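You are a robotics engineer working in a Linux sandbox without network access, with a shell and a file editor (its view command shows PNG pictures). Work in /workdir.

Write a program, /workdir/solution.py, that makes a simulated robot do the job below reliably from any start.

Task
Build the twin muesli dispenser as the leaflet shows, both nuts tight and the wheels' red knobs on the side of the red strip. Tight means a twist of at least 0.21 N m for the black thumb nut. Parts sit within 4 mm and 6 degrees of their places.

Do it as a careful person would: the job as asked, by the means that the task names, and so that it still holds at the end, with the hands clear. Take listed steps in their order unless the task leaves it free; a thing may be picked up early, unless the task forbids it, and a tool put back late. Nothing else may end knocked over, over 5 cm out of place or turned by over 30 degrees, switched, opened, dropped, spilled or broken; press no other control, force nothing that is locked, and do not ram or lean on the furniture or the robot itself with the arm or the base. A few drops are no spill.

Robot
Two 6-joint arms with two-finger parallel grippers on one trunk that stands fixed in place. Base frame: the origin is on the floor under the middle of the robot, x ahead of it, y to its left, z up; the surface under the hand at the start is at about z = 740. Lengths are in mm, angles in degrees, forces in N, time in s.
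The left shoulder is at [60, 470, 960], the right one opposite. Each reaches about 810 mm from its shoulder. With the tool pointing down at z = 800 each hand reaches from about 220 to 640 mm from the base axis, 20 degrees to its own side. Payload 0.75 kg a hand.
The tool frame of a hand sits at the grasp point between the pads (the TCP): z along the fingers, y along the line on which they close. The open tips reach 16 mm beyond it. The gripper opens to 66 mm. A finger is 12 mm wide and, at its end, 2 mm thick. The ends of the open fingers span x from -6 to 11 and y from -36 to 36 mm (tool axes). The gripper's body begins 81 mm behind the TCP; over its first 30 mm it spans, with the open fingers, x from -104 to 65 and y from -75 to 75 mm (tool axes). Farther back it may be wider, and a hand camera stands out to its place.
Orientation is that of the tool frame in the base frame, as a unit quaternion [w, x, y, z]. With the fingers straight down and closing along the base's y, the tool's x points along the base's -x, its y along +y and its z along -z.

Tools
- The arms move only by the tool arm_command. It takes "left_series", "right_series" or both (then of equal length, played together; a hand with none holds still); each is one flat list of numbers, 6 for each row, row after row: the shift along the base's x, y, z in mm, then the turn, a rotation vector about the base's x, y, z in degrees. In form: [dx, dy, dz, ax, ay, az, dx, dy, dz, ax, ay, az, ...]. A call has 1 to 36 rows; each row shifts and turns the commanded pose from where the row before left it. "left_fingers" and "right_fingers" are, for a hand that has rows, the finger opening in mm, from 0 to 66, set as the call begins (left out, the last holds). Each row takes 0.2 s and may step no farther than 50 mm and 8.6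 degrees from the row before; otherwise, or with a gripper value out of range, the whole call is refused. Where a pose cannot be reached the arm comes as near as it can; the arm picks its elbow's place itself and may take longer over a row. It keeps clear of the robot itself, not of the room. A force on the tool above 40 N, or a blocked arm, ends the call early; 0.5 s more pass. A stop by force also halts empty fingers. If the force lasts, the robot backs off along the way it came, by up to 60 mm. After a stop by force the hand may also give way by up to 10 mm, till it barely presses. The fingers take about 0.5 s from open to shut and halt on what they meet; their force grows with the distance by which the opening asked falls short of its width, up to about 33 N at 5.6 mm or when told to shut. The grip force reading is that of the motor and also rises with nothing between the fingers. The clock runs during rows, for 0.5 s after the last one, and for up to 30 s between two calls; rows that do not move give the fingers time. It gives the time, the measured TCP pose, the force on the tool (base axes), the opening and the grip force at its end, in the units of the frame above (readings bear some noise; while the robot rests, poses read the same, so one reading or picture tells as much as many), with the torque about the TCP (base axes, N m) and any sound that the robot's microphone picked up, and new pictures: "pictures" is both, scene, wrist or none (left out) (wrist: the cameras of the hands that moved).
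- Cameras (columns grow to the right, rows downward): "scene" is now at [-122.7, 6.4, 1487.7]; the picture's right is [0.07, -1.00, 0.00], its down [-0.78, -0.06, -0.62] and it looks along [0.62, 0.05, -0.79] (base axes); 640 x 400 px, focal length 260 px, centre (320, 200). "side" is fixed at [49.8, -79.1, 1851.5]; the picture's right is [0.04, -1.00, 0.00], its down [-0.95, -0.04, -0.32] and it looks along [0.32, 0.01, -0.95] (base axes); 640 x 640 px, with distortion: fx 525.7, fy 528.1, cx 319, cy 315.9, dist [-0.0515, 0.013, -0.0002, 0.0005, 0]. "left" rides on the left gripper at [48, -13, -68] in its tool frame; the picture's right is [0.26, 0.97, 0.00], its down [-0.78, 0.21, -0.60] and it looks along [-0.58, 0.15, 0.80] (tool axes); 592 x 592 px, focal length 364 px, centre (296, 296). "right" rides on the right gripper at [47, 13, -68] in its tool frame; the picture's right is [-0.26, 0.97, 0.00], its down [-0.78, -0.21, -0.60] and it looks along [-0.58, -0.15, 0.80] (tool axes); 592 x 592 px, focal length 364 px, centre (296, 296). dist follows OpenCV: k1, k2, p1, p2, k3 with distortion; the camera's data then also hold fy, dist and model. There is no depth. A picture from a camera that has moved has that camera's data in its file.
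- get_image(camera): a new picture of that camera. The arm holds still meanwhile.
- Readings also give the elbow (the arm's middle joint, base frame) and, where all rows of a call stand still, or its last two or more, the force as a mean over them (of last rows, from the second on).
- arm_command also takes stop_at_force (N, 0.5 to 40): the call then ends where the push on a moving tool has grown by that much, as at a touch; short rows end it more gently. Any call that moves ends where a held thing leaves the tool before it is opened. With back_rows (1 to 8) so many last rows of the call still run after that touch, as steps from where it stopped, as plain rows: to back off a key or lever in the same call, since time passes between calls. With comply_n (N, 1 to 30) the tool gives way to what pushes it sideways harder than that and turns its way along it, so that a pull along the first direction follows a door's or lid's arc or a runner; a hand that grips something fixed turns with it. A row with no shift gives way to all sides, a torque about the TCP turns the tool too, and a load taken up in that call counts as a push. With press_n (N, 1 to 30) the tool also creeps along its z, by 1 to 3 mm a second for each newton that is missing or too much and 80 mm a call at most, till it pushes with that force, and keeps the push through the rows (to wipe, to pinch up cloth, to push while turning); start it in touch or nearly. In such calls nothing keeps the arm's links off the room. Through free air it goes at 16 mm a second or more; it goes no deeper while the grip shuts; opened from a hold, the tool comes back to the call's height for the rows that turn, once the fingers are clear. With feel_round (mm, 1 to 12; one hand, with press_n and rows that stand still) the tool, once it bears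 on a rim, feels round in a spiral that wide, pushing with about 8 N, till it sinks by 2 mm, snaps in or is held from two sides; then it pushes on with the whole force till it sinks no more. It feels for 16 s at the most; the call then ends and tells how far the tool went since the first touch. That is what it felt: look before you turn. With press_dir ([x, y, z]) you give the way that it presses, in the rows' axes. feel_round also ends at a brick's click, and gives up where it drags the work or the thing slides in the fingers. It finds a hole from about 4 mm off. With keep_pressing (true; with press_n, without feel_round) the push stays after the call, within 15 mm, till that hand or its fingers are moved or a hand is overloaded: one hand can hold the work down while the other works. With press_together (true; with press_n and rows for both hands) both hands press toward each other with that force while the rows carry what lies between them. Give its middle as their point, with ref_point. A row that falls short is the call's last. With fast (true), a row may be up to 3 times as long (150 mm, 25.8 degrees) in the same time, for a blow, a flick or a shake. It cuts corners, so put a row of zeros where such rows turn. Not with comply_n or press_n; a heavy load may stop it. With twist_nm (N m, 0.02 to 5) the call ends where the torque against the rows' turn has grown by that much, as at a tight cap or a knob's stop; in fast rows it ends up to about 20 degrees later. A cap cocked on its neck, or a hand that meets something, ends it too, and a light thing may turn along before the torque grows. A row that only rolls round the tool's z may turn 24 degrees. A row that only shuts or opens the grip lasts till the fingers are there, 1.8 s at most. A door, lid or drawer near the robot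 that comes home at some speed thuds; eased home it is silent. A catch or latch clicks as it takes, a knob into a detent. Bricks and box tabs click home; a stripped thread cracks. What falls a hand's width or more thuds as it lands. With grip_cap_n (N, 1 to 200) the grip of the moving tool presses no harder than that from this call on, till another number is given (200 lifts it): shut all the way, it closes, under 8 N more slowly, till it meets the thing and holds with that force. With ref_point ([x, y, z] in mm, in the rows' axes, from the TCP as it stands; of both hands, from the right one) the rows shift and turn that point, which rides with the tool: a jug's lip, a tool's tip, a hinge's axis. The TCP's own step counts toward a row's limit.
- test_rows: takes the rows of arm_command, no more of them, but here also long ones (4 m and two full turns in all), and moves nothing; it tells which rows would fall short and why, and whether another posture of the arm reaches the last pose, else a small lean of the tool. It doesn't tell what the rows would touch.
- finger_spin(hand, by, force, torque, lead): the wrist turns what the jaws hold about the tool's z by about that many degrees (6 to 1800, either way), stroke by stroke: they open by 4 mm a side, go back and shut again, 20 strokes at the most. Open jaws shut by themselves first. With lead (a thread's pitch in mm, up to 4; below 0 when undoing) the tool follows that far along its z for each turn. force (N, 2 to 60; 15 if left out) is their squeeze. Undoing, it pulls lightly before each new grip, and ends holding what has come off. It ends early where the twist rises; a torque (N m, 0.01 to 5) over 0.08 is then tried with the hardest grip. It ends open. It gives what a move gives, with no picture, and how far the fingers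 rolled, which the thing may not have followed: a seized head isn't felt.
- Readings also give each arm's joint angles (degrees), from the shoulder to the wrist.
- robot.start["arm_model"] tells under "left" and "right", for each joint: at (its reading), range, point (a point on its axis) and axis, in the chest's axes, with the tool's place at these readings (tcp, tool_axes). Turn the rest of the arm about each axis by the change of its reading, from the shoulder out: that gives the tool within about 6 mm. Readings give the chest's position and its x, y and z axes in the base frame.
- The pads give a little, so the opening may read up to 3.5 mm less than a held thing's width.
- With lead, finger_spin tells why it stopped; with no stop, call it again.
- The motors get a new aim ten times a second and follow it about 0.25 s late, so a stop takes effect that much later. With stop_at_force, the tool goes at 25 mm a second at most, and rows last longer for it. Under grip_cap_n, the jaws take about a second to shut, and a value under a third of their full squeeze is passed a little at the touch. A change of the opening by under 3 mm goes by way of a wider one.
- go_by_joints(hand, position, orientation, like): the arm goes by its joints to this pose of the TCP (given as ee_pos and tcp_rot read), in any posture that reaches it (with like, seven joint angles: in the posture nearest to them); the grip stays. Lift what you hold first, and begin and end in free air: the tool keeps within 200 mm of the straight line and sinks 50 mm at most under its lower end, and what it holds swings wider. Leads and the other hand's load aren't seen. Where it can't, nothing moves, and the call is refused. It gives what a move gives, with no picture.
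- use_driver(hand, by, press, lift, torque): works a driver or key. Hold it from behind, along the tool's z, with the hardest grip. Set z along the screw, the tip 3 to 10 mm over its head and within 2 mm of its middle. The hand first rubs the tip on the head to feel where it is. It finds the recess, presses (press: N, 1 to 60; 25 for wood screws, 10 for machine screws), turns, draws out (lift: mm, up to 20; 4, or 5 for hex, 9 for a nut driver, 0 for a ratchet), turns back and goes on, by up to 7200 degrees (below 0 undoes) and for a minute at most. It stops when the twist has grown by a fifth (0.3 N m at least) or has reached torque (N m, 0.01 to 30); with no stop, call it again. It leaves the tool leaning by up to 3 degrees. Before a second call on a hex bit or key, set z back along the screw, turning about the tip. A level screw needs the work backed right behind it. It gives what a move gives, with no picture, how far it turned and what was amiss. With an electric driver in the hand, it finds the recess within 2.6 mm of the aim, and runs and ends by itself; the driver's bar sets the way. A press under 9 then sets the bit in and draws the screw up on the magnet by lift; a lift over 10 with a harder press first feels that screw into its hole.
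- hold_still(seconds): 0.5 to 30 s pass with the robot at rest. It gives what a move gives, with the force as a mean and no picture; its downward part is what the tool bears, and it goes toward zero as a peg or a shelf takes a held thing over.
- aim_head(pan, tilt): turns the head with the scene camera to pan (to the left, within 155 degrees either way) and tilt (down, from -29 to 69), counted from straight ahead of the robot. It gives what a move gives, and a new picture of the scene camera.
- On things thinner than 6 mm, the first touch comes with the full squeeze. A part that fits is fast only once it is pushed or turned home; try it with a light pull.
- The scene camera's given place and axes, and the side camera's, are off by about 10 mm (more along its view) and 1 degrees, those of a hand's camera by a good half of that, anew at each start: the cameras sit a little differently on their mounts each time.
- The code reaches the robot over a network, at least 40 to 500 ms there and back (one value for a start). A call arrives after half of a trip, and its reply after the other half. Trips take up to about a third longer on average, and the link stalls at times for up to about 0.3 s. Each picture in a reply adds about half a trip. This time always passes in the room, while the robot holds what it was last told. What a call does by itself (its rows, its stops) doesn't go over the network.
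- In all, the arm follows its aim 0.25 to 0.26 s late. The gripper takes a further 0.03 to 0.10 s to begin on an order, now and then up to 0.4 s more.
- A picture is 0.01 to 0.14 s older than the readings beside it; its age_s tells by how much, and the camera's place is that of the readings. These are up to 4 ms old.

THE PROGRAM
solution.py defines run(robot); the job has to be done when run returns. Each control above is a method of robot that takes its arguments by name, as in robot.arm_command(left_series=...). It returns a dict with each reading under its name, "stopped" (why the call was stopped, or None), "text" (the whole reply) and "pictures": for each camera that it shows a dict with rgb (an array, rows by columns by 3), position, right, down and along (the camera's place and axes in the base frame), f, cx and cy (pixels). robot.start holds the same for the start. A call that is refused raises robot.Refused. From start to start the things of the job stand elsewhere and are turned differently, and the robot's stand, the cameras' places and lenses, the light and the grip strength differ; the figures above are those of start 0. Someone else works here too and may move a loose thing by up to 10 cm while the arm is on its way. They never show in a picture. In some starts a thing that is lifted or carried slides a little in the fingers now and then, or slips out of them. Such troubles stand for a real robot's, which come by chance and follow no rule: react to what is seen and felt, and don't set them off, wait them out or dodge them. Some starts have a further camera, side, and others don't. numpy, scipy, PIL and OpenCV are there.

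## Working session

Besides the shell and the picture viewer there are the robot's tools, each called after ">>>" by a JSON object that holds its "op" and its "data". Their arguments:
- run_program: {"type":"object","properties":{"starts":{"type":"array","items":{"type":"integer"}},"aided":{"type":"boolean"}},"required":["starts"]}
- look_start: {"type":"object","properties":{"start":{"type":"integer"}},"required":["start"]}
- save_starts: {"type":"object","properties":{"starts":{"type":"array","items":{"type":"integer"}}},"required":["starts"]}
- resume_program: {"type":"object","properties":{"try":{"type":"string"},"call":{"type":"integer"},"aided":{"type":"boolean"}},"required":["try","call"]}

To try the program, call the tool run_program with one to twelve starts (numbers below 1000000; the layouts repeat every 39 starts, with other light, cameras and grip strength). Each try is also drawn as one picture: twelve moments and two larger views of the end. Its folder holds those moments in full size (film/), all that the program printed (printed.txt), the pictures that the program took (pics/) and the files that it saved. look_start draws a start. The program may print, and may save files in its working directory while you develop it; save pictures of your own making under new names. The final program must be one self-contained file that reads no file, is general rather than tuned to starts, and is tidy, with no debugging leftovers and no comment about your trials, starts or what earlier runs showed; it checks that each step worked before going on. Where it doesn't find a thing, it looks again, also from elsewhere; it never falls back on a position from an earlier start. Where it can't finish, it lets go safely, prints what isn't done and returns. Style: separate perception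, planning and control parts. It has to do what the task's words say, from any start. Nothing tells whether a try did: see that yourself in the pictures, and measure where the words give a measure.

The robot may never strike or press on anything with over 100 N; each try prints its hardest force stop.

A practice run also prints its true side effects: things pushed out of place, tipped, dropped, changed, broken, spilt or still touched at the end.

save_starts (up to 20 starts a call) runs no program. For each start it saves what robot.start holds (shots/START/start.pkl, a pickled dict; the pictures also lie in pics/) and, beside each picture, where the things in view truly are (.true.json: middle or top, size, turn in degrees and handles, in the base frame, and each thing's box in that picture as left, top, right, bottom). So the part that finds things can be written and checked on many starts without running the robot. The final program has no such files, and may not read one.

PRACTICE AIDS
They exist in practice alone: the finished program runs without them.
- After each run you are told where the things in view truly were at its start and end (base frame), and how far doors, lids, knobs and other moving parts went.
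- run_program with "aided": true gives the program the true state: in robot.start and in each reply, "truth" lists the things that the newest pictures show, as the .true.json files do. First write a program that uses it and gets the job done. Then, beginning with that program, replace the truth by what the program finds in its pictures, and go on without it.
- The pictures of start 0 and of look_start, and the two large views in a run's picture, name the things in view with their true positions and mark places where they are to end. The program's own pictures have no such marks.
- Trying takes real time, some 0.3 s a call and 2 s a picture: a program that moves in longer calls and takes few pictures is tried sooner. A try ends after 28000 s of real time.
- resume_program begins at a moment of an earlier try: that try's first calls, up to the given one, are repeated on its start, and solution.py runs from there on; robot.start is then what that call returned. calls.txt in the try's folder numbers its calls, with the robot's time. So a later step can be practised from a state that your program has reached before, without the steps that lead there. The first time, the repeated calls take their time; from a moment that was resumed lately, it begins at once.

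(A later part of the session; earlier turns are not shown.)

>>> {"op": "run_program", "data": {"starts": [50,89,128,167,206,103,96,53,95,51,62,65], "aided": true}}

```text
start 50: the program ran to its end; ended at 2083 s after 559 calls; force stops 0; side effects: none; picture: runs/020_start50/film.png
truly, at the start (base frame, mm): dispenser base middle [563.0, 50.0, 801.0], turned 92.0 degrees; wooden yoke middle [326.0, 39.0, 745.0], turned -87.0 degrees; portion cup middle [585.0, 256.0, 761.0], turned 93.0 degrees; black pillar middle [462.0, 179.0, 780.0], turned -22.0 degrees; wheel chamber middle [445.0, 443.0, 777.0], turned 101.0 degrees; paddle wheel middle [389.0, 324.0, 758.0], turned 70.0 degrees; clear hopper middle [541.0, 510.0, 794.0], turned -6.0 degrees; hopper lid middle [320.0, 504.0, 756.0], turned 99.0 degrees; portion cup middle [540.0, -167.0, 761.0], turned -87.0 degrees; black pillar middle [344.0, -266.0, 780.0], turned -110.0 degrees; wheel chamber middle [441.0, -229.0, 777.0], turned 98.0 degrees; paddle wheel middle [344.0, -196.0, 758.0], turned 98.0 degrees; clear hopper middle [656.0, -324.0, 794.0], turned -157.0 degrees; hopper lid middle [708.0, -158.0, 756.0], turned -114.0 degrees; black thumb nut middle [474.0, 271.0, 748.0], turned -31.0 degrees; black thumb nut middle [529.0, -277.0, 748.0], turned -155.0 degrees
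truly, at the end (base frame, mm): dispenser base middle [525.0, 41.0, 801.0], turned 79.0 degrees; wooden yoke middle [524.0, 42.0, 839.0], turned -101.0 degrees; portion cup middle [535.0, 90.0, 775.0], turned 115.0 degrees; black pillar middle [551.0, 174.0, 794.0], turned -10.0 degrees; wheel chamber middle [534.0, 92.0, 869.0], turned -101.0 degrees; paddle wheel middle [545.0, 89.0, 872.0], turned 78.0 degrees; clear hopper middle [534.0, 91.0, 952.0], turned -11.0 degrees; hopper lid middle [534.0, 91.0, 1014.0], turned 148.0 degrees; portion cup middle [516.0, -7.0, 775.0], turned -87.0 degrees; black pillar middle [497.0, -91.0, 794.0], turned -77.0 degrees; wheel chamber middle [515.0, -7.0, 869.0], turned -102.0 degrees; paddle wheel middle [525.0, -8.0, 872.0], turned 78.0 degrees; clear hopper middle [516.0, -6.0, 952.0], turned -102.0 degrees; hopper lid middle [515.0, -6.0, 1014.0], turned -93.0 degrees; black thumb nut middle [551.0, 174.0, 852.0], turned -49.0 degrees; black thumb nut middle [498.0, -91.0, 852.0], turned -154.0 degrees
[20] Setback: the right arm was stopped (stopped in row 14 (right hand): the held thing left the tool; the commande
[34] Setback: the right arm was stopped (stopped in row 13 (right hand): the held thing left the tool; the commande
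[47] Setback: the right arm was stopped (stopped in row 10 (right hand): the held thing left the tool; the commande
[97] Setback: the left hand did not close on its part.
[352] twists 0.30 0.35 0.32 0.34
[448] twists 0.30 0.36 0.33 0.40
[559] The dispenser is built.
calls 559 sim 2083 real 4406 cpu 622

start 89: the program ran to its end; ended at 2109 s after 533 calls; force stops 0; side effects: none; picture: runs/020_start89/film.png
truly, at the start (base frame, mm): dispenser base middle [563.0, 50.0, 801.0], turned 92.0 degrees; wooden yoke middle [326.0, 39.0, 745.0], turned -87.0 degrees; portion cup middle [585.0, 256.0, 761.0], turned 93.0 degrees; black pillar middle [462.0, 179.0, 780.0], turned -22.0 degrees; wheel chamber middle [445.0, 443.0, 777.0], turned 101.0 degrees; paddle wheel middle [389.0, 324.0, 758.0], turned 70.0 degrees; clear hopper middle [541.0, 510.0, 794.0], turned -6.0 degrees; hopper lid middle [320.0, 504.0, 756.0], turned 99.0 degrees; portion cup middle [540.0, -167.0, 761.0], turned -87.0 degrees; black pillar middle [344.0, -266.0, 780.0], turned -110.0 degrees; wheel chamber middle [441.0, -229.0, 777.0], turned 98.0 degrees; paddle wheel middle [344.0, -196.0, 758.0], turned 98.0 degrees; clear hopper middle [656.0, -324.0, 794.0], turned -157.0 degrees; hopper lid middle [708.0, -158.0, 756.0], turned -114.0 degrees; black thumb nut middle [474.0, 271.0, 748.0], turned -31.0 degrees; black thumb nut middle [529.0, -277.0, 748.0], turned -155.0 degrees
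truly, at the end (base frame, mm): dispenser base middle [532.0, 42.0, 801.0], turned 80.0 degrees; wooden yoke middle [531.0, 42.0, 839.0], turned -100.0 degrees; portion cup middle [541.0, 90.0, 775.0], turned 124.0 degrees; black pillar middle [553.0, 175.0, 794.0], turned -6.0 degrees; wheel chamber middle [541.0, 92.0, 869.0], turned -100.0 degrees; paddle wheel middle [551.0, 90.0, 872.0], turned 81.0 degrees; clear hopper middle [541.0, 93.0, 952.0], turned -10.0 degrees; hopper lid middle [541.0, 93.0, 1014.0], turned 150.0 degrees; portion cup middle [524.0, -7.0, 775.0], turned -87.0 degrees; black pillar middle [509.0, -91.0, 794.0], turned -74.0 degrees; wheel chamber middle [523.0, -8.0, 869.0], turned -99.0 degrees; paddle wheel middle [532.0, -9.0, 872.0], turned 81.0 degrees; clear hopper middle [524.0, -7.0, 952.0], turned -99.0 degrees; hopper lid middle [525.0, -7.0, 1014.0], turned -103.0 degrees; black thumb nut middle [554.0, 175.0, 852.0], turned -27.0 degrees; black thumb nut middle [509.0, -91.0, 852.0], turned -165.0 degrees
[21] Setback: the right arm was stopped (stopped in row 17 (right hand): the held thing left the tool; the commande
[35] Setback: the right arm was stopped (stopped in row 9 (right hand): the held thing left the tool; the commanded
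[47] Setback: the right arm was stopped (stopped in row 10 (right hand): the held thing left the tool; the commande
[59] Setback: the right arm was stopped (stopped in row 9 (right hand): the held thing left the tool; the commanded
[71] Setback: the right hand has lost its load.
[305] twists 0.27 0.32 0.37 0.34
[408] twists 0.31 0.31 0.34 0.37
[533] The dispenser is built.
calls 533 sim 2109 real 4416 cpu 652

start 128: the program ran to its end; ended at 1590 s after 425 calls; force stops 0; side effects: none; picture: runs/020_start128/film.png
truly, at the start (base frame, mm): dispenser base middle [563.0, 50.0, 801.0], turned 92.0 degrees; wooden yoke middle [326.0, 38.0, 745.0], turned -87.0 degrees; portion cup middle [585.0, 256.0, 761.0], turned 93.0 degrees; black pillar middle [462.0, 178.0, 780.0], turned -22.0 degrees; wheel chamber middle [445.0, 443.0, 777.0], turned 101.0 degrees; paddle wheel middle [389.0, 324.0, 758.0], turned 70.0 degrees; clear hopper middle [541.0, 509.0, 794.0], turned -6.0 degrees; hopper lid middle [320.0, 504.0, 756.0], turned 99.0 degrees; portion cup middle [540.0, -167.0, 761.0], turned -87.0 degrees; black pillar middle [344.0, -267.0, 780.0], turned -110.0 degrees; wheel chamber middle [441.0, -230.0, 777.0], turned 98.0 degrees; paddle wheel middle [344.0, -196.0, 758.0], turned 98.0 degrees; clear hopper middle [656.0, -324.0, 794.0], turned -157.0 degrees; hopper lid middle [708.0, -158.0, 756.0], turned -114.0 degrees; black thumb nut middle [475.0, 271.0, 748.0], turned -31.0 degrees; black thumb nut middle [528.0, -277.0, 748.0], turned -155.0 degrees
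truly, at the end (base frame, mm): dispenser base middle [524.0, 41.0, 801.0], turned 78.0 degrees; wooden yoke middle [524.0, 42.0, 839.0], turned -102.0 degrees; portion cup middle [534.0, 89.0, 775.0], turned 112.0 degrees; black pillar middle [551.0, 174.0, 794.0], turned -12.0 degrees; wheel chamber middle [535.0, 91.0, 869.0], turned -102.0 degrees; paddle wheel middle [546.0, 89.0, 872.0], turned 78.0 degrees; clear hopper middle [535.0, 90.0, 952.0], turned -12.0 degrees; hopper lid middle [536.0, 90.0, 1014.0], turned 148.0 degrees; portion cup middle [514.0, -7.0, 775.0], turned -118.0 degrees; black pillar middle [496.0, -92.0, 794.0], turned -77.0 degrees; wheel chamber middle [514.0, -8.0, 869.0], turned 78.0 degrees; paddle wheel middle [523.0, -10.0, 872.0], turned 79.0 degrees; clear hopper middle [514.0, -8.0, 952.0], turned -101.0 degrees; hopper lid middle [514.0, -8.0, 1014.0], turned -95.0 degrees; black thumb nut middle [551.0, 173.0, 852.0], turned -20.0 degrees; black thumb nut middle [496.0, -91.0, 852.0], turned -81.0 degrees
[24] Setback: the right arm was stopped (stopped in row 22 (right hand): the held thing left the tool; the commande
[197] twists 0.29 0.34 0.35 0.37
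[300] twists 0.31 0.27 0.35 0.42
[425] The dispenser is built.
calls 425 sim 1590 real 3580 cpu 441

start 167: the program ran to its end; ended at 1701 s after 432 calls; force stops 0; side effects: none; picture: runs/020_start167/film.png
truly, at the start (base frame, mm): dispenser base middle [563.0, 50.0, 801.0], turned 92.0 degrees; wooden yoke middle [326.0, 39.0, 745.0], turned -87.0 degrees; portion cup middle [585.0, 256.0, 761.0], turned 93.0 degrees; black pillar middle [462.0, 179.0, 780.0], turned -22.0 degrees; wheel chamber middle [445.0, 443.0, 777.0], turned 101.0 degrees; paddle wheel middle [389.0, 324.0, 758.0], turned 70.0 degrees; clear hopper middle [541.0, 510.0, 794.0], turned -6.0 degrees; hopper lid middle [320.0, 504.0, 756.0], turned 99.0 degrees; portion cup middle [540.0, -167.0, 761.0], turned -87.0 degrees; black pillar middle [344.0, -266.0, 780.0], turned -110.0 degrees; wheel chamber middle [441.0, -229.0, 777.0], turned 98.0 degrees; paddle wheel middle [344.0, -196.0, 758.0], turned 98.0 degrees; clear hopper middle [656.0, -324.0, 794.0], turned -157.0 degrees; hopper lid middle [708.0, -158.0, 756.0], turned -114.0 degrees; black thumb nut middle [474.0, 271.0, 748.0], turned -31.0 degrees; black thumb nut middle [529.0, -277.0, 748.0], turned -155.0 degrees
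truly, at the end (base frame, mm): dispenser base middle [529.0, 42.0, 801.0], turned 82.0 degrees; wooden yoke middle [529.0, 42.0, 839.0], turned -98.0 degrees; portion cup middle [537.0, 90.0, 775.0], turned 115.0 degrees; black pillar middle [548.0, 175.0, 794.0], turned -9.0 degrees; wheel chamber middle [537.0, 91.0, 869.0], turned -98.0 degrees; paddle wheel middle [547.0, 89.0, 872.0], turned 82.0 degrees; clear hopper middle [537.0, 91.0, 952.0], turned -8.0 degrees; hopper lid middle [537.0, 91.0, 1014.0], turned 151.0 degrees; portion cup middle [522.0, -7.0, 775.0], turned -116.0 degrees; black pillar middle [509.0, -92.0, 794.0], turned -77.0 degrees; wheel chamber middle [522.0, -7.0, 869.0], turned -98.0 degrees; paddle wheel middle [534.0, -8.0, 872.0], turned 82.0 degrees; clear hopper middle [523.0, -7.0, 952.0], turned -99.0 degrees; hopper lid middle [523.0, -6.0, 1014.0], turned -103.0 degrees; black thumb nut middle [548.0, 175.0, 852.0], turned -27.0 degrees; black thumb nut middle [509.0, -92.0, 852.0], turned -128.0 degrees
[204] twists -0.24 0.42 0.36 0.34
[301] twists 0.29 0.34 0.36 0.39
[432] The dispenser is built.
calls 432 sim 1701 real 3852 cpu 510

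start 206: the program ran to its end; ended at 1807 s after 407 calls; force stops 0; side effects: none; picture: runs/020_start206/film.png
truly, at the start (base frame, mm): dispenser base middle [563.0, 50.0, 801.0], turned 92.0 degrees; wooden yoke middle [326.0, 39.0, 745.0], turned -87.0 degrees; portion cup middle [585.0, 256.0, 761.0], turned 93.0 degrees; black pillar middle [462.0, 179.0, 780.0], turned -22.0 degrees; wheel chamber middle [445.0, 443.0, 777.0], turned 101.0 degrees; paddle wheel middle [389.0, 324.0, 758.0], turned 70.0 degrees; clear hopper middle [541.0, 510.0, 794.0], turned -6.0 degrees; hopper lid middle [320.0, 504.0, 756.0], turned 99.0 degrees; portion cup middle [540.0, -167.0, 761.0], turned -87.0 degrees; black pillar middle [344.0, -266.0, 780.0], turned -110.0 degrees; wheel chamber middle [441.0, -229.0, 777.0], turned 98.0 degrees; paddle wheel middle [344.0, -196.0, 758.0], turned 98.0 degrees; clear hopper middle [656.0, -324.0, 794.0], turned -157.0 degrees; hopper lid middle [708.0, -158.0, 756.0], turned -114.0 degrees; black thumb nut middle [474.0, 271.0, 748.0], turned -31.0 degrees; black thumb nut middle [529.0, -277.0, 748.0], turned -155.0 degrees
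truly, at the end (base frame, mm): dispenser base middle [528.0, 41.0, 801.0], turned 80.0 degrees; wooden yoke middle [527.0, 41.0, 839.0], turned -100.0 degrees; portion cup middle [537.0, 91.0, 775.0], turned 114.0 degrees; black pillar middle [551.0, 174.0, 794.0], turned -10.0 degrees; wheel chamber middle [537.0, 90.0, 869.0], turned -100.0 degrees; paddle wheel middle [548.0, 89.0, 872.0], turned 80.0 degrees; clear hopper middle [537.0, 91.0, 952.0], turned -10.0 degrees; hopper lid middle [537.0, 91.0, 1014.0], turned 149.0 degrees; portion cup middle [520.0, -7.0, 775.0], turned -117.0 degrees; black pillar middle [504.0, -92.0, 794.0], turned -75.0 degrees; wheel chamber middle [519.0, -7.0, 869.0], turned -100.0 degrees; paddle wheel middle [528.0, -9.0, 872.0], turned 79.0 degrees; clear hopper middle [519.0, -7.0, 952.0], turned -100.0 degrees; hopper lid middle [520.0, -7.0, 1014.0], turned -103.0 degrees; black thumb nut middle [551.0, 175.0, 852.0], turned -30.0 degrees; black thumb nut middle [504.0, -91.0, 852.0], turned -93.0 degrees
[190] twists 0.46 0.25 0.23 0.31
[281] twists 0.29 0.30 0.37 0.41
[407] The dispenser is built.
calls 407 sim 1807 real 3805 cpu 464

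start 103: the program ran to its end; ended at 1733 s after 476 calls; force stops 0; side effects: none; picture: runs/020_start103/film.png
truly, at the start (base frame, mm): dispenser base middle [477.0, 114.0, 801.0], turned -94.0 degrees; wooden yoke middle [311.0, 141.0, 745.0], turned -97.0 degrees; portion cup middle [492.0, 343.0, 761.0], turned -64.0 degrees; black pillar middle [577.0, 105.0, 780.0], turned -73.0 degrees; wheel chamber middle [342.0, 511.0, 777.0], turned -112.0 degrees; paddle wheel middle [348.0, 369.0, 758.0], turned -96.0 degrees; clear hopper middle [651.0, 484.0, 794.0], turned -90.0 degrees; hopper lid middle [514.0, 509.0, 756.0], turned 138.0 degrees; portion cup middle [315.0, -145.0, 761.0], turned -110.0 degrees; black pillar middle [615.0, 55.0, 780.0], turned 30.0 degrees; wheel chamber middle [598.0, -60.0, 777.0], turned 84.0 degrees; paddle wheel middle [654.0, -157.0, 758.0], turned 108.0 degrees; clear hopper middle [531.0, -404.0, 794.0], turned -156.0 degrees; hopper lid middle [347.0, -360.0, 756.0], turned 42.0 degrees; black thumb nut middle [606.0, 241.0, 748.0], turned -102.0 degrees; black thumb nut middle [545.0, -172.0, 748.0], turned 21.0 degrees
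truly, at the end (base frame, mm): dispenser base middle [476.0, 114.0, 801.0], turned -94.0 degrees; wooden yoke middle [477.0, 113.0, 839.0], turned -94.0 degrees; portion cup middle [481.0, 164.0, 775.0], turned -96.0 degrees; black pillar middle [485.0, 249.0, 794.0], turned -45.0 degrees; wheel chamber middle [479.0, 164.0, 869.0], turned -94.0 degrees; paddle wheel middle [470.0, 165.0, 872.0], turned -94.0 degrees; clear hopper middle [479.0, 165.0, 952.0], turned -94.0 degrees; hopper lid middle [479.0, 164.0, 1014.0], turned 99.0 degrees; portion cup middle [474.0, 63.0, 775.0], turned -53.0 degrees; black pillar middle [469.0, -22.0, 794.0], turned 66.0 degrees; wheel chamber middle [474.0, 63.0, 869.0], turned 85.0 degrees; paddle wheel middle [465.0, 63.0, 872.0], turned -95.0 degrees; clear hopper middle [474.0, 63.0, 952.0], turned -5.0 degrees; hopper lid middle [474.0, 63.0, 1014.0], turned -172.0 degrees; black thumb nut middle [485.0, 248.0, 852.0], turned -106.0 degrees; black thumb nut middle [469.0, -21.0, 852.0], turned -3.0 degrees
[65] Setback: the pillar is not seen in the hand.
[71] Setback: the pillar does not sit right.
[108] Setback: the left arm was stopped (stopped in row 8 (left hand): the held thing left the tool; the commanded p
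[229] twists 0.12 0.06 0.33 0.37
[352] twists 0.30 0.31 0.33 0.40
[400] Setback: the left arm was stopped (stopped in row 9 (left hand): the held thing left the tool; the commanded p
[476] The dispenser is built.
calls 476 sim 1732 real 3908 cpu 521

start 96: the program ran to its end; ended at 2037 s after 536 calls; force stops 0; side effects: none; picture: runs/020_start96/film.png
truly, at the start (base frame, mm): dispenser base middle [509.0, 138.0, 801.0], turned -88.0 degrees; wooden yoke middle [367.0, 101.0, 745.0], turned -86.0 degrees; portion cup middle [634.0, 498.0, 761.0], turned 102.0 degrees; black pillar middle [688.0, 327.0, 780.0], turned -37.0 degrees; wheel chamber middle [547.0, 418.0, 777.0], turned 159.0 degrees; paddle wheel middle [467.0, 422.0, 758.0], turned 6.0 degrees; clear hopper middle [648.0, 182.0, 794.0], turned 76.0 degrees; hopper lid middle [415.0, 573.0, 756.0], turned 25.0 degrees; portion cup middle [665.0, -63.0, 761.0], turned -110.0 degrees; black pillar middle [649.0, -143.0, 780.0], turned -101.0 degrees; wheel chamber middle [561.0, -150.0, 777.0], turned 8.0 degrees; paddle wheel middle [388.0, -250.0, 758.0], turned -57.0 degrees; clear hopper middle [539.0, -348.0, 794.0], turned 12.0 degrees; hopper lid middle [419.0, -389.0, 756.0], turned 91.0 degrees; black thumb nut middle [618.0, 66.0, 748.0], turned -179.0 degrees; black thumb nut middle [580.0, -219.0, 748.0], turned -64.0 degrees
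truly, at the end (base frame, mm): dispenser base middle [508.0, 138.0, 801.0], turned -88.0 degrees; wooden yoke middle [509.0, 138.0, 839.0], turned -88.0 degrees; portion cup middle [508.0, 187.0, 775.0], turned 44.0 degrees; black pillar middle [503.0, 272.0, 794.0], turned -73.0 degrees; wheel chamber middle [508.0, 188.0, 869.0], turned 93.0 degrees; paddle wheel middle [498.0, 187.0, 872.0], turned -87.0 degrees; clear hopper middle [508.0, 187.0, 952.0], turned 3.0 degrees; hopper lid middle [508.0, 187.0, 1014.0], turned 39.0 degrees; portion cup middle [512.0, 87.0, 775.0], turned -176.0 degrees; black pillar middle [515.0, 3.0, 794.0], turned -73.0 degrees; wheel chamber middle [511.0, 88.0, 869.0], turned 93.0 degrees; paddle wheel middle [501.0, 87.0, 872.0], turned -87.0 degrees; clear hopper middle [511.0, 87.0, 952.0], turned 93.0 degrees; hopper lid middle [512.0, 87.0, 1014.0], turned 15.0 degrees; black thumb nut middle [503.0, 273.0, 852.0], turned -147.0 degrees; black thumb nut middle [514.0, 3.0, 852.0], turned -58.0 degrees
[230] twists 0.25 0.13 0.10 0.42
[396] twists 0.23 0.32 0.34 0.38
[459] Setback: the hopper is no longer where it was.
[536] The dispenser is built.
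calls 536 sim 2037 real 4325 cpu 584

start 53: the program ran to its end; ended at 1715 s after 436 calls; force stops 0; side effects: none; picture: runs/020_start53/film.png
truly, at the start (base frame, mm): dispenser base middle [523.0, -14.0, 801.0], turned 88.0 degrees; wooden yoke middle [389.0, -115.0, 745.0], turned -96.0 degrees; portion cup middle [406.0, 170.0, 761.0], turned -153.0 degrees; black pillar middle [336.0, 270.0, 780.0], turned 106.0 degrees; wheel chamber middle [528.0, 268.0, 777.0], turned -150.0 degrees; paddle wheel middle [639.0, 182.0, 758.0], turned -10.0 degrees; clear hopper middle [694.0, 468.0, 794.0], turned -174.0 degrees; hopper lid middle [570.0, 370.0, 756.0], turned -97.0 degrees; portion cup middle [389.0, -456.0, 761.0], turned 18.0 degrees; black pillar middle [542.0, -509.0, 780.0], turned 19.0 degrees; wheel chamber middle [640.0, -190.0, 777.0], turned -160.0 degrees; paddle wheel middle [356.0, -345.0, 758.0], turned -4.0 degrees; clear hopper middle [596.0, -393.0, 794.0], turned 151.0 degrees; hopper lid middle [467.0, -356.0, 756.0], turned 101.0 degrees; black thumb nut middle [404.0, 244.0, 748.0], turned 18.0 degrees; black thumb nut middle [637.0, -73.0, 748.0], turned 92.0 degrees
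truly, at the end (base frame, mm): dispenser base middle [518.0, -13.0, 801.0], turned 90.0 degrees; wooden yoke middle [518.0, -14.0, 839.0], turned -90.0 degrees; portion cup middle [519.0, 36.0, 775.0], turned 146.0 degrees; black pillar middle [518.0, 122.0, 794.0], turned 82.0 degrees; wheel chamber middle [518.0, 37.0, 869.0], turned -90.0 degrees; paddle wheel middle [528.0, 36.0, 872.0], turned -90.0 degrees; clear hopper middle [518.0, 36.0, 952.0], turned 180.0 degrees; hopper lid middle [519.0, 36.0, 1014.0], turned 172.0 degrees; portion cup middle [517.0, -63.0, 775.0], turned 147.0 degrees; black pillar middle [517.0, -148.0, 794.0], turned 62.0 degrees; wheel chamber middle [518.0, -64.0, 869.0], turned -91.0 degrees; paddle wheel middle [529.0, -64.0, 872.0], turned 88.0 degrees; clear hopper middle [518.0, -64.0, 952.0], turned 179.0 degrees; hopper lid middle [518.0, -64.0, 1014.0], turned 20.0 degrees; black thumb nut middle [518.0, 122.0, 852.0], turned -30.0 degrees; black thumb nut middle [517.0, -148.0, 852.0], turned 166.0 degrees
[198] twists 0.29 0.31 0.34 0.38
[301] twists 0.30 0.31 0.35 0.40
[436] The dispenser is built.
calls 436 sim 1715 real 3819 cpu 474

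start 95: the program ran to its end; ended at 1763 s after 436 calls; force stops 0; side effects: none; picture: runs/020_start95/film.png
truly, at the start (base frame, mm): dispenser base middle [475.0, 30.0, 801.0], turned -93.0 degrees; wooden yoke middle [358.0, 113.0, 745.0], turned -91.0 degrees; portion cup middle [495.0, 571.0, 761.0], turned 16.0 degrees; black pillar middle [506.0, 436.0, 780.0], turned -27.0 degrees; wheel chamber middle [379.0, 389.0, 777.0], turned -22.0 degrees; paddle wheel middle [608.0, 199.0, 758.0], turned 10.0 degrees; clear hopper middle [635.0, 494.0, 794.0], turned 71.0 degrees; hopper lid middle [375.0, 492.0, 756.0], turned -98.0 degrees; portion cup middle [343.0, -157.0, 761.0], turned -145.0 degrees; black pillar middle [506.0, -338.0, 780.0], turned 135.0 degrees; wheel chamber middle [419.0, -278.0, 777.0], turned 148.0 degrees; paddle wheel middle [644.0, -169.0, 758.0], turned 137.0 degrees; clear hopper middle [643.0, -435.0, 794.0], turned -25.0 degrees; hopper lid middle [346.0, -414.0, 756.0], turned -161.0 degrees; black thumb nut middle [580.0, -22.0, 748.0], turned 3.0 degrees; black thumb nut middle [422.0, -171.0, 748.0], turned -51.0 degrees
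truly, at the end (base frame, mm): dispenser base middle [474.0, 30.0, 801.0], turned -93.0 degrees; wooden yoke middle [476.0, 29.0, 839.0], turned -93.0 degrees; portion cup middle [478.0, 79.0, 775.0], turned -47.0 degrees; black pillar middle [482.0, 165.0, 794.0], turned -58.0 degrees; wheel chamber middle [479.0, 78.0, 869.0], turned -93.0 degrees; paddle wheel middle [469.0, 80.0, 872.0], turned -93.0 degrees; clear hopper middle [479.0, 78.0, 952.0], turned -3.0 degrees; hopper lid middle [479.0, 78.0, 1014.0], turned 129.0 degrees; portion cup middle [472.0, -19.0, 775.0], turned -87.0 degrees; black pillar middle [467.0, -105.0, 794.0], turned 162.0 degrees; wheel chamber middle [473.0, -20.0, 869.0], turned 87.0 degrees; paddle wheel middle [463.0, -20.0, 872.0], turned -94.0 degrees; clear hopper middle [474.0, -21.0, 952.0], turned -3.0 degrees; hopper lid middle [474.0, -21.0, 1014.0], turned -14.0 degrees; black thumb nut middle [482.0, 165.0, 852.0], turned -98.0 degrees; black thumb nut middle [467.0, -105.0, 852.0], turned -96.0 degrees
[98] Setback: the left arm cannot reach its aim.
[214] twists 0.11 0.35 0.34 0.36
[313] twists 0.28 0.33 0.34 0.39
[436] The dispenser is built.
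calls 436 sim 1763 real 3850 cpu 472

start 51: the program ran to its end; ended at 1641 s after 442 calls; force stops 0; side effects: none; picture: runs/020_start51/film.png
truly, at the start (base frame, mm): dispenser base middle [479.0, 47.0, 801.0], turned -90.0 degrees; wooden yoke middle [595.0, 85.0, 745.0], turned -91.0 degrees; portion cup middle [459.0, 279.0, 761.0], turned 24.0 degrees; black pillar middle [650.0, 314.0, 780.0], turned -73.0 degrees; wheel chamber middle [336.0, 67.0, 777.0], turned 174.0 degrees; paddle wheel middle [342.0, 306.0, 758.0], turned -129.0 degrees; clear hopper middle [561.0, 380.0, 794.0], turned 176.0 degrees; hopper lid middle [462.0, 503.0, 756.0], turned -98.0 degrees; portion cup middle [311.0, -322.0, 761.0], turned -28.0 degrees; black pillar middle [490.0, -237.0, 780.0], turned 66.0 degrees; wheel chamber middle [599.0, -236.0, 777.0], turned 129.0 degrees; paddle wheel middle [302.0, -452.0, 758.0], turned 19.0 degrees; clear hopper middle [564.0, -471.0, 794.0], turned 147.0 degrees; hopper lid middle [445.0, -421.0, 756.0], turned -85.0 degrees; black thumb nut middle [715.0, 435.0, 748.0], turned 97.0 degrees; black thumb nut middle [438.0, -214.0, 748.0], turned 158.0 degrees
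truly, at the end (base frame, mm): dispenser base middle [475.0, 46.0, 801.0], turned -92.0 degrees; wooden yoke middle [475.0, 46.0, 839.0], turned -92.0 degrees; portion cup middle [478.0, 95.0, 775.0], turned 1.0 degrees; black pillar middle [479.0, 180.0, 794.0], turned -97.0 degrees; wheel chamber middle [476.0, 96.0, 869.0], turned -92.0 degrees; paddle wheel middle [465.0, 95.0, 872.0], turned -92.0 degrees; clear hopper middle [477.0, 95.0, 952.0], turned 178.0 degrees; hopper lid middle [477.0, 95.0, 1014.0], turned -90.0 degrees; portion cup middle [475.0, -4.0, 775.0], turned 69.0 degrees; black pillar middle [471.0, -89.0, 794.0], turned 72.0 degrees; wheel chamber middle [474.0, -3.0, 869.0], turned 88.0 degrees; paddle wheel middle [464.0, -2.0, 872.0], turned -92.0 degrees; clear hopper middle [474.0, -3.0, 952.0], turned -92.0 degrees; hopper lid middle [474.0, -3.0, 1014.0], turned 63.0 degrees; black thumb nut middle [480.0, 181.0, 852.0], turned 87.0 degrees; black thumb nut middle [472.0, -89.0, 852.0], turned 124.0 degrees
[40] Setback: the cup is not where it was.
[210] twists 0.33 0.30 0.34 0.40
[316] twists 0.30 0.34 0.35 0.34
[442] The dispenser is built.
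calls 442 sim 1641 real 3688 cpu 457

start 62: the program ran to its end; ended at 1772 s after 449 calls; force stops 0; side effects: none; picture: runs/020_start62/film.png
truly, at the start (base frame, mm): dispenser base middle [421.0, -72.0, 801.0], turned -83.0 degrees; wooden yoke middle [282.0, 26.0, 745.0], turned -96.0 degrees; portion cup middle [332.0, 232.0, 761.0], turned -18.0 degrees; black pillar middle [495.0, 150.0, 780.0], turned -130.0 degrees; wheel chamber middle [516.0, 236.0, 777.0], turned -135.0 degrees; paddle wheel middle [373.0, 315.0, 758.0], turned -108.0 degrees; clear hopper middle [537.0, 352.0, 794.0], turned -73.0 degrees; hopper lid middle [291.0, 469.0, 756.0], turned 14.0 degrees; portion cup middle [365.0, -292.0, 761.0], turned 81.0 degrees; black pillar middle [542.0, -158.0, 780.0], turned 58.0 degrees; wheel chamber middle [454.0, -538.0, 777.0], turned 125.0 degrees; paddle wheel middle [300.0, -396.0, 758.0], turned 156.0 degrees; clear hopper middle [640.0, -316.0, 794.0], turned 49.0 degrees; hopper lid middle [485.0, -310.0, 756.0], turned -8.0 degrees; black thumb nut middle [397.0, 408.0, 748.0], turned 133.0 degrees; black thumb nut middle [411.0, -411.0, 748.0], turned -127.0 degrees
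truly, at the end (base frame, mm): dispenser base middle [420.0, -72.0, 801.0], turned -83.0 degrees; wooden yoke middle [421.0, -71.0, 839.0], turned -83.0 degrees; portion cup middle [417.0, -23.0, 775.0], turned 50.0 degrees; black pillar middle [405.0, 62.0, 794.0], turned -143.0 degrees; wheel chamber middle [416.0, -21.0, 869.0], turned -84.0 degrees; paddle wheel middle [407.0, -23.0, 872.0], turned -84.0 degrees; clear hopper middle [416.0, -21.0, 952.0], turned -174.0 degrees; hopper lid middle [417.0, -22.0, 1014.0], turned -129.0 degrees; portion cup middle [428.0, -121.0, 775.0], turned 89.0 degrees; black pillar middle [437.0, -206.0, 794.0], turned 64.0 degrees; wheel chamber middle [427.0, -121.0, 869.0], turned 96.0 degrees; paddle wheel middle [418.0, -122.0, 872.0], turned -84.0 degrees; clear hopper middle [427.0, -122.0, 952.0], turned 96.0 degrees; hopper lid middle [427.0, -121.0, 1014.0], turned 19.0 degrees; black thumb nut middle [405.0, 62.0, 852.0], turned 46.0 degrees; black thumb nut middle [437.0, -206.0, 852.0], turned -177.0 degrees
[23] Setback: the cup is not where it was.
[203] twists 0.27 0.32 0.32 0.38
[309] twists 0.16 0.10 0.35 0.39
[318] Setback: the chamber is not seen in the hand.
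[319] Setback: the left arm was stopped (stopped in row 6 (left hand): the held thing left the tool; the commanded p
[449] The dispenser is built.
calls 449 sim 1772 real 3808 cpu 464

start 65: the program ran to its end; ended at 1829 s after 440 calls; force stops 0; side effects: none; picture: runs/020_start65/film.png
truly, at the start (base frame, mm): dispenser base middle [466.0, 56.0, 801.0], turned -87.0 degrees; wooden yoke middle [323.0, 86.0, 745.0], turned -93.0 degrees; portion cup middle [415.0, 508.0, 761.0], turned 77.0 degrees; black pillar middle [621.0, 89.0, 780.0], turned 17.0 degrees; wheel chamber middle [507.0, 337.0, 777.0], turned 66.0 degrees; paddle wheel middle [398.0, 309.0, 758.0], turned -110.0 degrees; clear hopper middle [588.0, 455.0, 794.0], turned 60.0 degrees; hopper lid middle [387.0, 415.0, 756.0], turned -179.0 degrees; portion cup middle [346.0, -172.0, 761.0], turned 173.0 degrees; black pillar middle [610.0, -39.0, 780.0], turned 140.0 degrees; wheel chamber middle [592.0, -112.0, 777.0], turned -55.0 degrees; paddle wheel middle [453.0, -265.0, 758.0], turned -74.0 degrees; clear hopper middle [584.0, -413.0, 794.0], turned -50.0 degrees; hopper lid middle [330.0, -374.0, 756.0], turned -59.0 degrees; black thumb nut middle [637.0, 236.0, 748.0], turned 143.0 degrees; black thumb nut middle [564.0, -211.0, 748.0], turned -35.0 degrees
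truly, at the end (base frame, mm): dispenser base middle [463.0, 55.0, 801.0], turned -88.0 degrees; wooden yoke middle [464.0, 54.0, 839.0], turned -88.0 degrees; portion cup middle [463.0, 105.0, 775.0], turned -21.0 degrees; black pillar middle [458.0, 190.0, 794.0], turned 99.0 degrees; wheel chamber middle [462.0, 105.0, 869.0], turned 92.0 degrees; paddle wheel middle [452.0, 104.0, 872.0], turned -88.0 degrees; clear hopper middle [462.0, 104.0, 952.0], turned 2.0 degrees; hopper lid middle [462.0, 104.0, 1014.0], turned -137.0 degrees; portion cup middle [465.0, 6.0, 775.0], turned -116.0 degrees; black pillar middle [467.0, -80.0, 794.0], turned 71.0 degrees; wheel chamber middle [465.0, 4.0, 869.0], turned -88.0 degrees; paddle wheel middle [454.0, 3.0, 872.0], turned -88.0 degrees; clear hopper middle [465.0, 4.0, 952.0], turned 2.0 degrees; hopper lid middle [464.0, 4.0, 1014.0], turned 83.0 degrees; black thumb nut middle [459.0, 190.0, 852.0], turned 126.0 degrees; black thumb nut middle [468.0, -80.0, 852.0], turned -112.0 degrees
[185] twists 0.23 0.35 0.30 0.36
[291] twists 0.28 0.33 0.37 0.41
[363] Setback: the hopper is no longer where it was.
[440] The dispenser is built.
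calls 440 sim 1829 real 3808 cpu 415
```

```bash
cd /workdir/runs; for s in 50 89 128 167 206; do echo == $s; grep -n "HAUL\|TEXT\|PRINT" 020_start$s/log.txt | head -14 | cut -c1-330; done; sed -n 1,22p 020_start89/log.txt | cut -c1-260
```

```text
== 50
8:[12 94s] HAUL [558.   51.4] 92.5 remote 718 ('right', array([-70.,   0.,   0.]), array([522.3,  48.5]), 77.8, 677) [([563.0, 50.0, 801.0], 92.0)]
14:[20 120s] TEXT arm_command stopped in row 14 (right hand): the held thing left the tool; the commanded pose is now the measured one | stopped: stopped in row 14 (right hand): the held thing left the tool; the commanded pose is now the measured one
15:[20 120s] PRINT Setback: the right arm was stopped (stopped in row 14 (right hand): the held thing left the tool; the commande
21:[27 150s] HAUL [549.9  49. ] 88.9 remote 711 ('right', array([-55.,   0.,   0.]), array([521.7,  45.8]), 77.4, 674) [([554.0, 47.0, 801.0], 88.0)]
27:[34 170s] TEXT arm_command stopped in row 13 (right hand): the held thing left the tool; the commanded pose is now the measured one | stopped: stopped in row 13 (right hand): the held thing left the tool; the commanded pose is now the measured one
28:[34 170s] PRINT Setback: the right arm was stopped (stopped in row 13 (right hand): the held thing left the tool; the commande
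34:[41 198s] HAUL [541.   46.2] 85.0 remote 698 ('right', array([-40.,   0.,   0.]), array([520.2,  43.1]), 76.8, 671) [([545.0, 44.0, 801.0], 84.0)]
39:[47 215s] TEXT arm_command stopped in row 10 (right hand): the held thing left the tool; the commanded pose is now the measured one | stopped: stopped in row 10 (right hand): the held thing left the tool; the commanded pose is now the measured one
40:[47 215s] PRINT Setback: the right arm was stopped (stopped in row 10 (right hand): the held thing left the tool; the commande
46:[54 245s] HAUL [535.4  44.6] 82.7 remote 690 ('right', array([-24.1,  -6.5,   0. ]), array([522.2,  36.3]), 78.0, 669) [([539.0, 42.0, 801.0], 82.0)]
50:[59 260s] TEXT arm_command stopped in row 10 (right hand): the held thing left the tool; the commanded pose is now the measured one | stopped: stopped in row 10 (right hand): the held thing left the tool; the commanded pose is now the measured one
56:[66 289s] HAUL [533.7  44.1] 81.9 remote 687 ('right', array([-25.,   0.,   0.]), array([520.7,  41.8]), 76.7, 670) [([538.0, 42.0, 801.0], 81.0)]
65:[78 335s] HAUL [530.2  43.1] 80.4 remote 682 ('right', array([-24.1,   6.5,   0. ]), array([518.3,  46.9]), 75.1, 670) [([534.0, 41.0, 801.0], 80.0)]
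81:[97 410s] PRINT Setback: the left hand did not close on its part.
== 89
9:[13 107s] HAUL [558.5  50.6] 92.4 remote 719 ('right', array([-70.,   0.,   0.]), array([522.9,  47.7]), 77.8, 677) [([563.0, 50.0, 801.0], 92.0)]
15:[21 138s] TEXT arm_command stopped in row 17 (right hand): the held thing left the tool; the commanded pose is now the measured one | stopped: stopped in row 17 (right hand): the held thing left the tool; the commanded pose is now the measured one
16:[21 138s] PRINT Setback: the right arm was stopped (stopped in row 17 (right hand): the held thing left the tool; the commande
22:[28 172s] HAUL [544.8  46.6] 86.5 remote 703 ('right', array([-38.6, -10.4,   0. ]), array([524.,  34.]), 78.9, 670) [([549.0, 45.0, 801.0], 86.0)]
28:[35 194s] TEXT arm_command stopped in row 9 (right hand): the held thing left the tool; the commanded pose is now the measured one | stopped: stopped in row 9 (right hand): the held thing left the tool; the commanded pose is now the measured one
29:[35 194s] PRINT Setback: the right arm was stopped (stopped in row 9 (right hand): the held thing left the tool; the commanded
35:[42 228s] HAUL [540.7  45.1] 84.8 remote 696 ('right', array([-40.,   0.,   0.]), array([520. ,  41.9]), 76.5, 669) [([545.0, 44.0, 801.0], 84.0)]
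39:[47 244s] TEXT arm_command stopped in row 10 (right hand): the held thing left the tool; the commanded pose is now the measured one | stopped: stopped in row 10 (right hand): the held thing left the tool; the commanded pose is now the measured one
40:[47 244s] PRINT Setback: the right arm was stopped (stopped in row 10 (right hand): the held thing left the tool; the commande
46:[54 280s] HAUL [535.3  43.8] 82.5 remote 689 ('right', array([-24.1,  -6.5,   0. ]), array([522.1,  35.4]), 77.7, 668) [([539.0, 42.0, 801.0], 82.0)]
50:[59 297s] TEXT arm_command stopped in row 9 (right hand): the held thing left the tool; the commanded pose is now the measured one | stopped: stopped in row 9 (right hand): the held thing left the tool; the commanded pose is now the measured one
51:[59 297s] PRINT Setback: the right arm was stopped (stopped in row 9 (right hand): the held thing left the tool; the commanded
57:[66 330s] HAUL [534.2  43.3] 82.0 remote 687 ('right', array([-25.,   0.,   0.]), array([521.2,  41.1]), 76.8, 670) [([538.0, 42.0, 801.0], 81.0)]
61:[71 347s] PRINT Setback: the right hand has lost its load.
== 128
12:[16 124s] HAUL [558.4  50.6] 92.5 remote 719 ('right', array([-70.,   0.,   0.]), array([522.7,  47.7]), 77.8, 677) [([563.0, 50.0, 801.0], 92.0)]
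18:[24 151s] TEXT arm_command stopped in row 22 (right hand): the held thing left the tool; the commanded pose is now the measured one | stopped: stopped in row 22 (right hand): the held thing left the tool; the commanded pose is now the measured one
19:[24 151s] PRINT Setback: the right arm was stopped (stopped in row 22 (right hand): the held thing left the tool; the commande
25:[31 180s] HAUL [535.1  44.2] 82.6 remote 689 ('right', array([-24.1,  -6.5,   0. ]), array([521.9,  35.8]), 77.9, 668) [([540.0, 43.0, 801.0], 82.0)]
34:[43 224s] HAUL [524.9  41.2] 78.4 remote 675 None [([529.0, 40.0, 801.0], 78.0)]
446:[425 1590s] PRINT The dispenser is built.
== 167
12:[16 152s] HAUL [558.9  49.7] 92.3 remote 720 ('right', array([-70.,   0.,   0.]), array([523.2,  46.7]), 77.7, 676) [([563.0, 50.0, 801.0], 92.0)]
23:[31 219s] HAUL [530.8  42.1] 80.3 remote 682 None [([534.0, 41.0, 801.0], 80.0)]
208:[200 888s] TEXT arm_command stopped in row 6 (right hand): the torque grew by the amount asked; the commanded pose is now the measured one | stopped: stopped in row 6 (right hand): the torque grew by the amount asked; the commanded pose is now the measured one
454:[432 1701s] PRINT The dispenser is built.
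== 206
9:[13 113s] HAUL [560.3  53.8] 92.7 remote 718 ('right', array([-70.,   0.,   0.]), array([524.7,  51. ]), 78.0, 681) [([563.0, 50.0, 801.0], 92.0)]
18:[26 183s] HAUL [530.3  45. ] 80.2 remote 683 None [([533.0, 41.0, 801.0], 80.0)]
194:[185 912s] TEXT arm_command stopped in row 8 (right hand): the torque grew by the amount asked; the commanded pose is now the measured one | stopped: stopped in row 8 (right hand): the torque grew by the amount asked; the commanded pose is now the measured one
427:[407 1807s] PRINT The dispenser is built.
[0 0s] STATE clear_hands
[5 14s] GLIMPSE ['leaflet [798. 157. 872.] 0', 'base [572.  58. 800.] 0', 'yoke [332.  44. 745.] 0', 'cup [600. 270. 761.] 0', 'cup [ 554. -162.  761.] 0', 'pillar [ 347. -264.  780.] 0', 'pillar [470. 187. 780.] 0', 'nut [482. 284. 748.] 0', 'nut [ 535. -273.
[6 30s]  look l bas 0.84/764/3 yok 0.98/187/1 cup 0.82/173/1 hop 1.01/298/9 lid 0.79/122/1 cup 0.75/115/1 nut 0.81/80/2 nut 0.94/46/0  F[ 0. -1. -0.] op 66.1 unsure ['pillar', 'pillar', 'chamber', 'chamber', 'wheel', 'wheel', 'hopper', 'lid'] 15.0s
[8 54s]  look r bas 0.84/792/1 cup 0.85/118/1 yok 0.55/132/2 lid 0.89/111/0 cup 0.77/89/2  F[7. 6. 2.] op 66.1 unsure ['pillar', 'pillar', 'chamber', 'chamber', 'wheel', 'wheel', 'hopper', 'lid'] 9.8s
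[9 68s]  look r bas 0.79/680/1 hop 0.81/197/1 lid 0.76/124/0 cup 0.77/120/1 cup 0.75/77/1 yok 0.98/54/1 nut 0.92/50/0 cha 0.96/248/10 whe 0.83/158/1 pil 0.90/70/0  F[ 0.  1. -0.] op 66.1 unsure ['pillar', 'chamber', 'wheel', 'hopper', 'lid'] 10.5s
[11 86s]  look l bas 0.82/752/1 yok 0.85/183/1 hop 1.02/262/0 cha 0.84/161/1 cup 0.87/126/1 lid 0.80/102/0 cup 0.73/100/0 nut 0.93/40/0  F[0. 0. 0.] op 66.1 unsure ['pillar', 'chamber', 'wheel', 'hopper', 'lid'] 4.0s
[12 98s]  look l bas 0.77/271/3 yok 0.94/205/1 cup 0.82/123/1 cha 0.83/208/2 hop 0.93/359/8 lid 0.85/124/0 whe 0.90/135/1  F[ 5. -3.  1.] op 66.1 unsure ['pillar'] 5.0s
[13 107s]  look l bas 0.83/440/7 whe 0.88/147/0 cup 0.76/108/1 yok 0.96/50/0 MISS:nut1 pil 0.94/95/0 nut 0.92/56/1  F[ 0.  0. -0.] op 66.1  1.2s
[13 107s] HAUL [558.5  50.6] 92.4 remote 719 ('right', array([-70.,   0.,   0.]), array([522.9,  47.7]), 77.8, 677) [([563.0, 50.0, 801.0], 92.0)]
[15 120s]  look r bas 0.86/303/2 lid 0.88/117/1 cup 0.72/31/1  togo[ 17.    8.1 -52.7  -0.2  -0.   -0.3] F[4. 4. 1.] op 39.9  0.8s
[16 123s]  look r bas 0.82/242/5 lid 0.77/92/1 cup 0.77/23/1  togo[  8.1   5.4 -26.7   0.   -0.1   0. ] F[-4. -4. -1.] op 39.9  0.8s
[17 127s]  look r bas 0.81/191/4 lid 0.68/48/0  togo[-0.9 -0.4 -3.7 -0.1  0.2 -0. ] F[ 1. -1.  0.] op 39.9  0.5s
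[18 129s]  look r bas 0.84/151/6 lid 0.63/39/2  togo[ 0.4  1.4  2.7  0.3 -0.1 -0.1] F[-4. -4. -1.] op 39.9  0.2s
[19 131s]  look r bas 0.84/165/5 lid 0.67/43/1  togo[-0.8  0.1  0.  -0.   0.2 -0.1] F[ 8.  7. -1.] op 39.9  0.3s
[21 138s] TEXT arm_command stopped in row 17 (right hand): the held thing left the tool; the commanded pose is now the measured one | stopped: stopped in row 17 (right hand): the held thing left the tool; the commanded pose is now the measured one
[21 138s] PRINT Setback: the right arm was stopped (stopped in row 17 (right hand): the held thing left the tool; the commande
[21 138s] STATE clear_hands
[25 147s] GLIMPSE ['base [546.  48. 800.] 0']
[25 147s]   TRUE [('dispenser base', [549.0, 45.0, 801.0], 86.0, 0)]
[26 158s]  look l bas 0.84/772/1 hop 1.00/301/1 yok 0.98/186/0 cup 0.82/169/1 cha 0.81/133/1 lid 0.77/121/0 cup 0.72/107/0 pil 0.80/68/1 nut 0.92/47/0  togo[  92.5 -231.5 -182.5   -6.5  -21.2   85.5] F[-2.  2. -2.] op 66.1  4.6s
[28 172s]  look r bas 0.83/779/1 yok 0.73/191/0 hop 0.94/271/2 cup 0.83/176/1 lid 0.90/124/0 cup 0.77/85/0 pil 0.92/84/0 cha 0.84/40/0  togo[ 109.4    2.3 -172.     7.2   -7.3  -33.3] F[-1. -1. -2.] op 66.1  1.1s
[28 172s] HAUL [544.8  46.6] 86.5 remote 703 ('right', array([-38.6, -10.4,   0. ]), array([524.,  34.]), 78.9, 670) [([549.0, 45.0, 801.0], 86.0)]
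```

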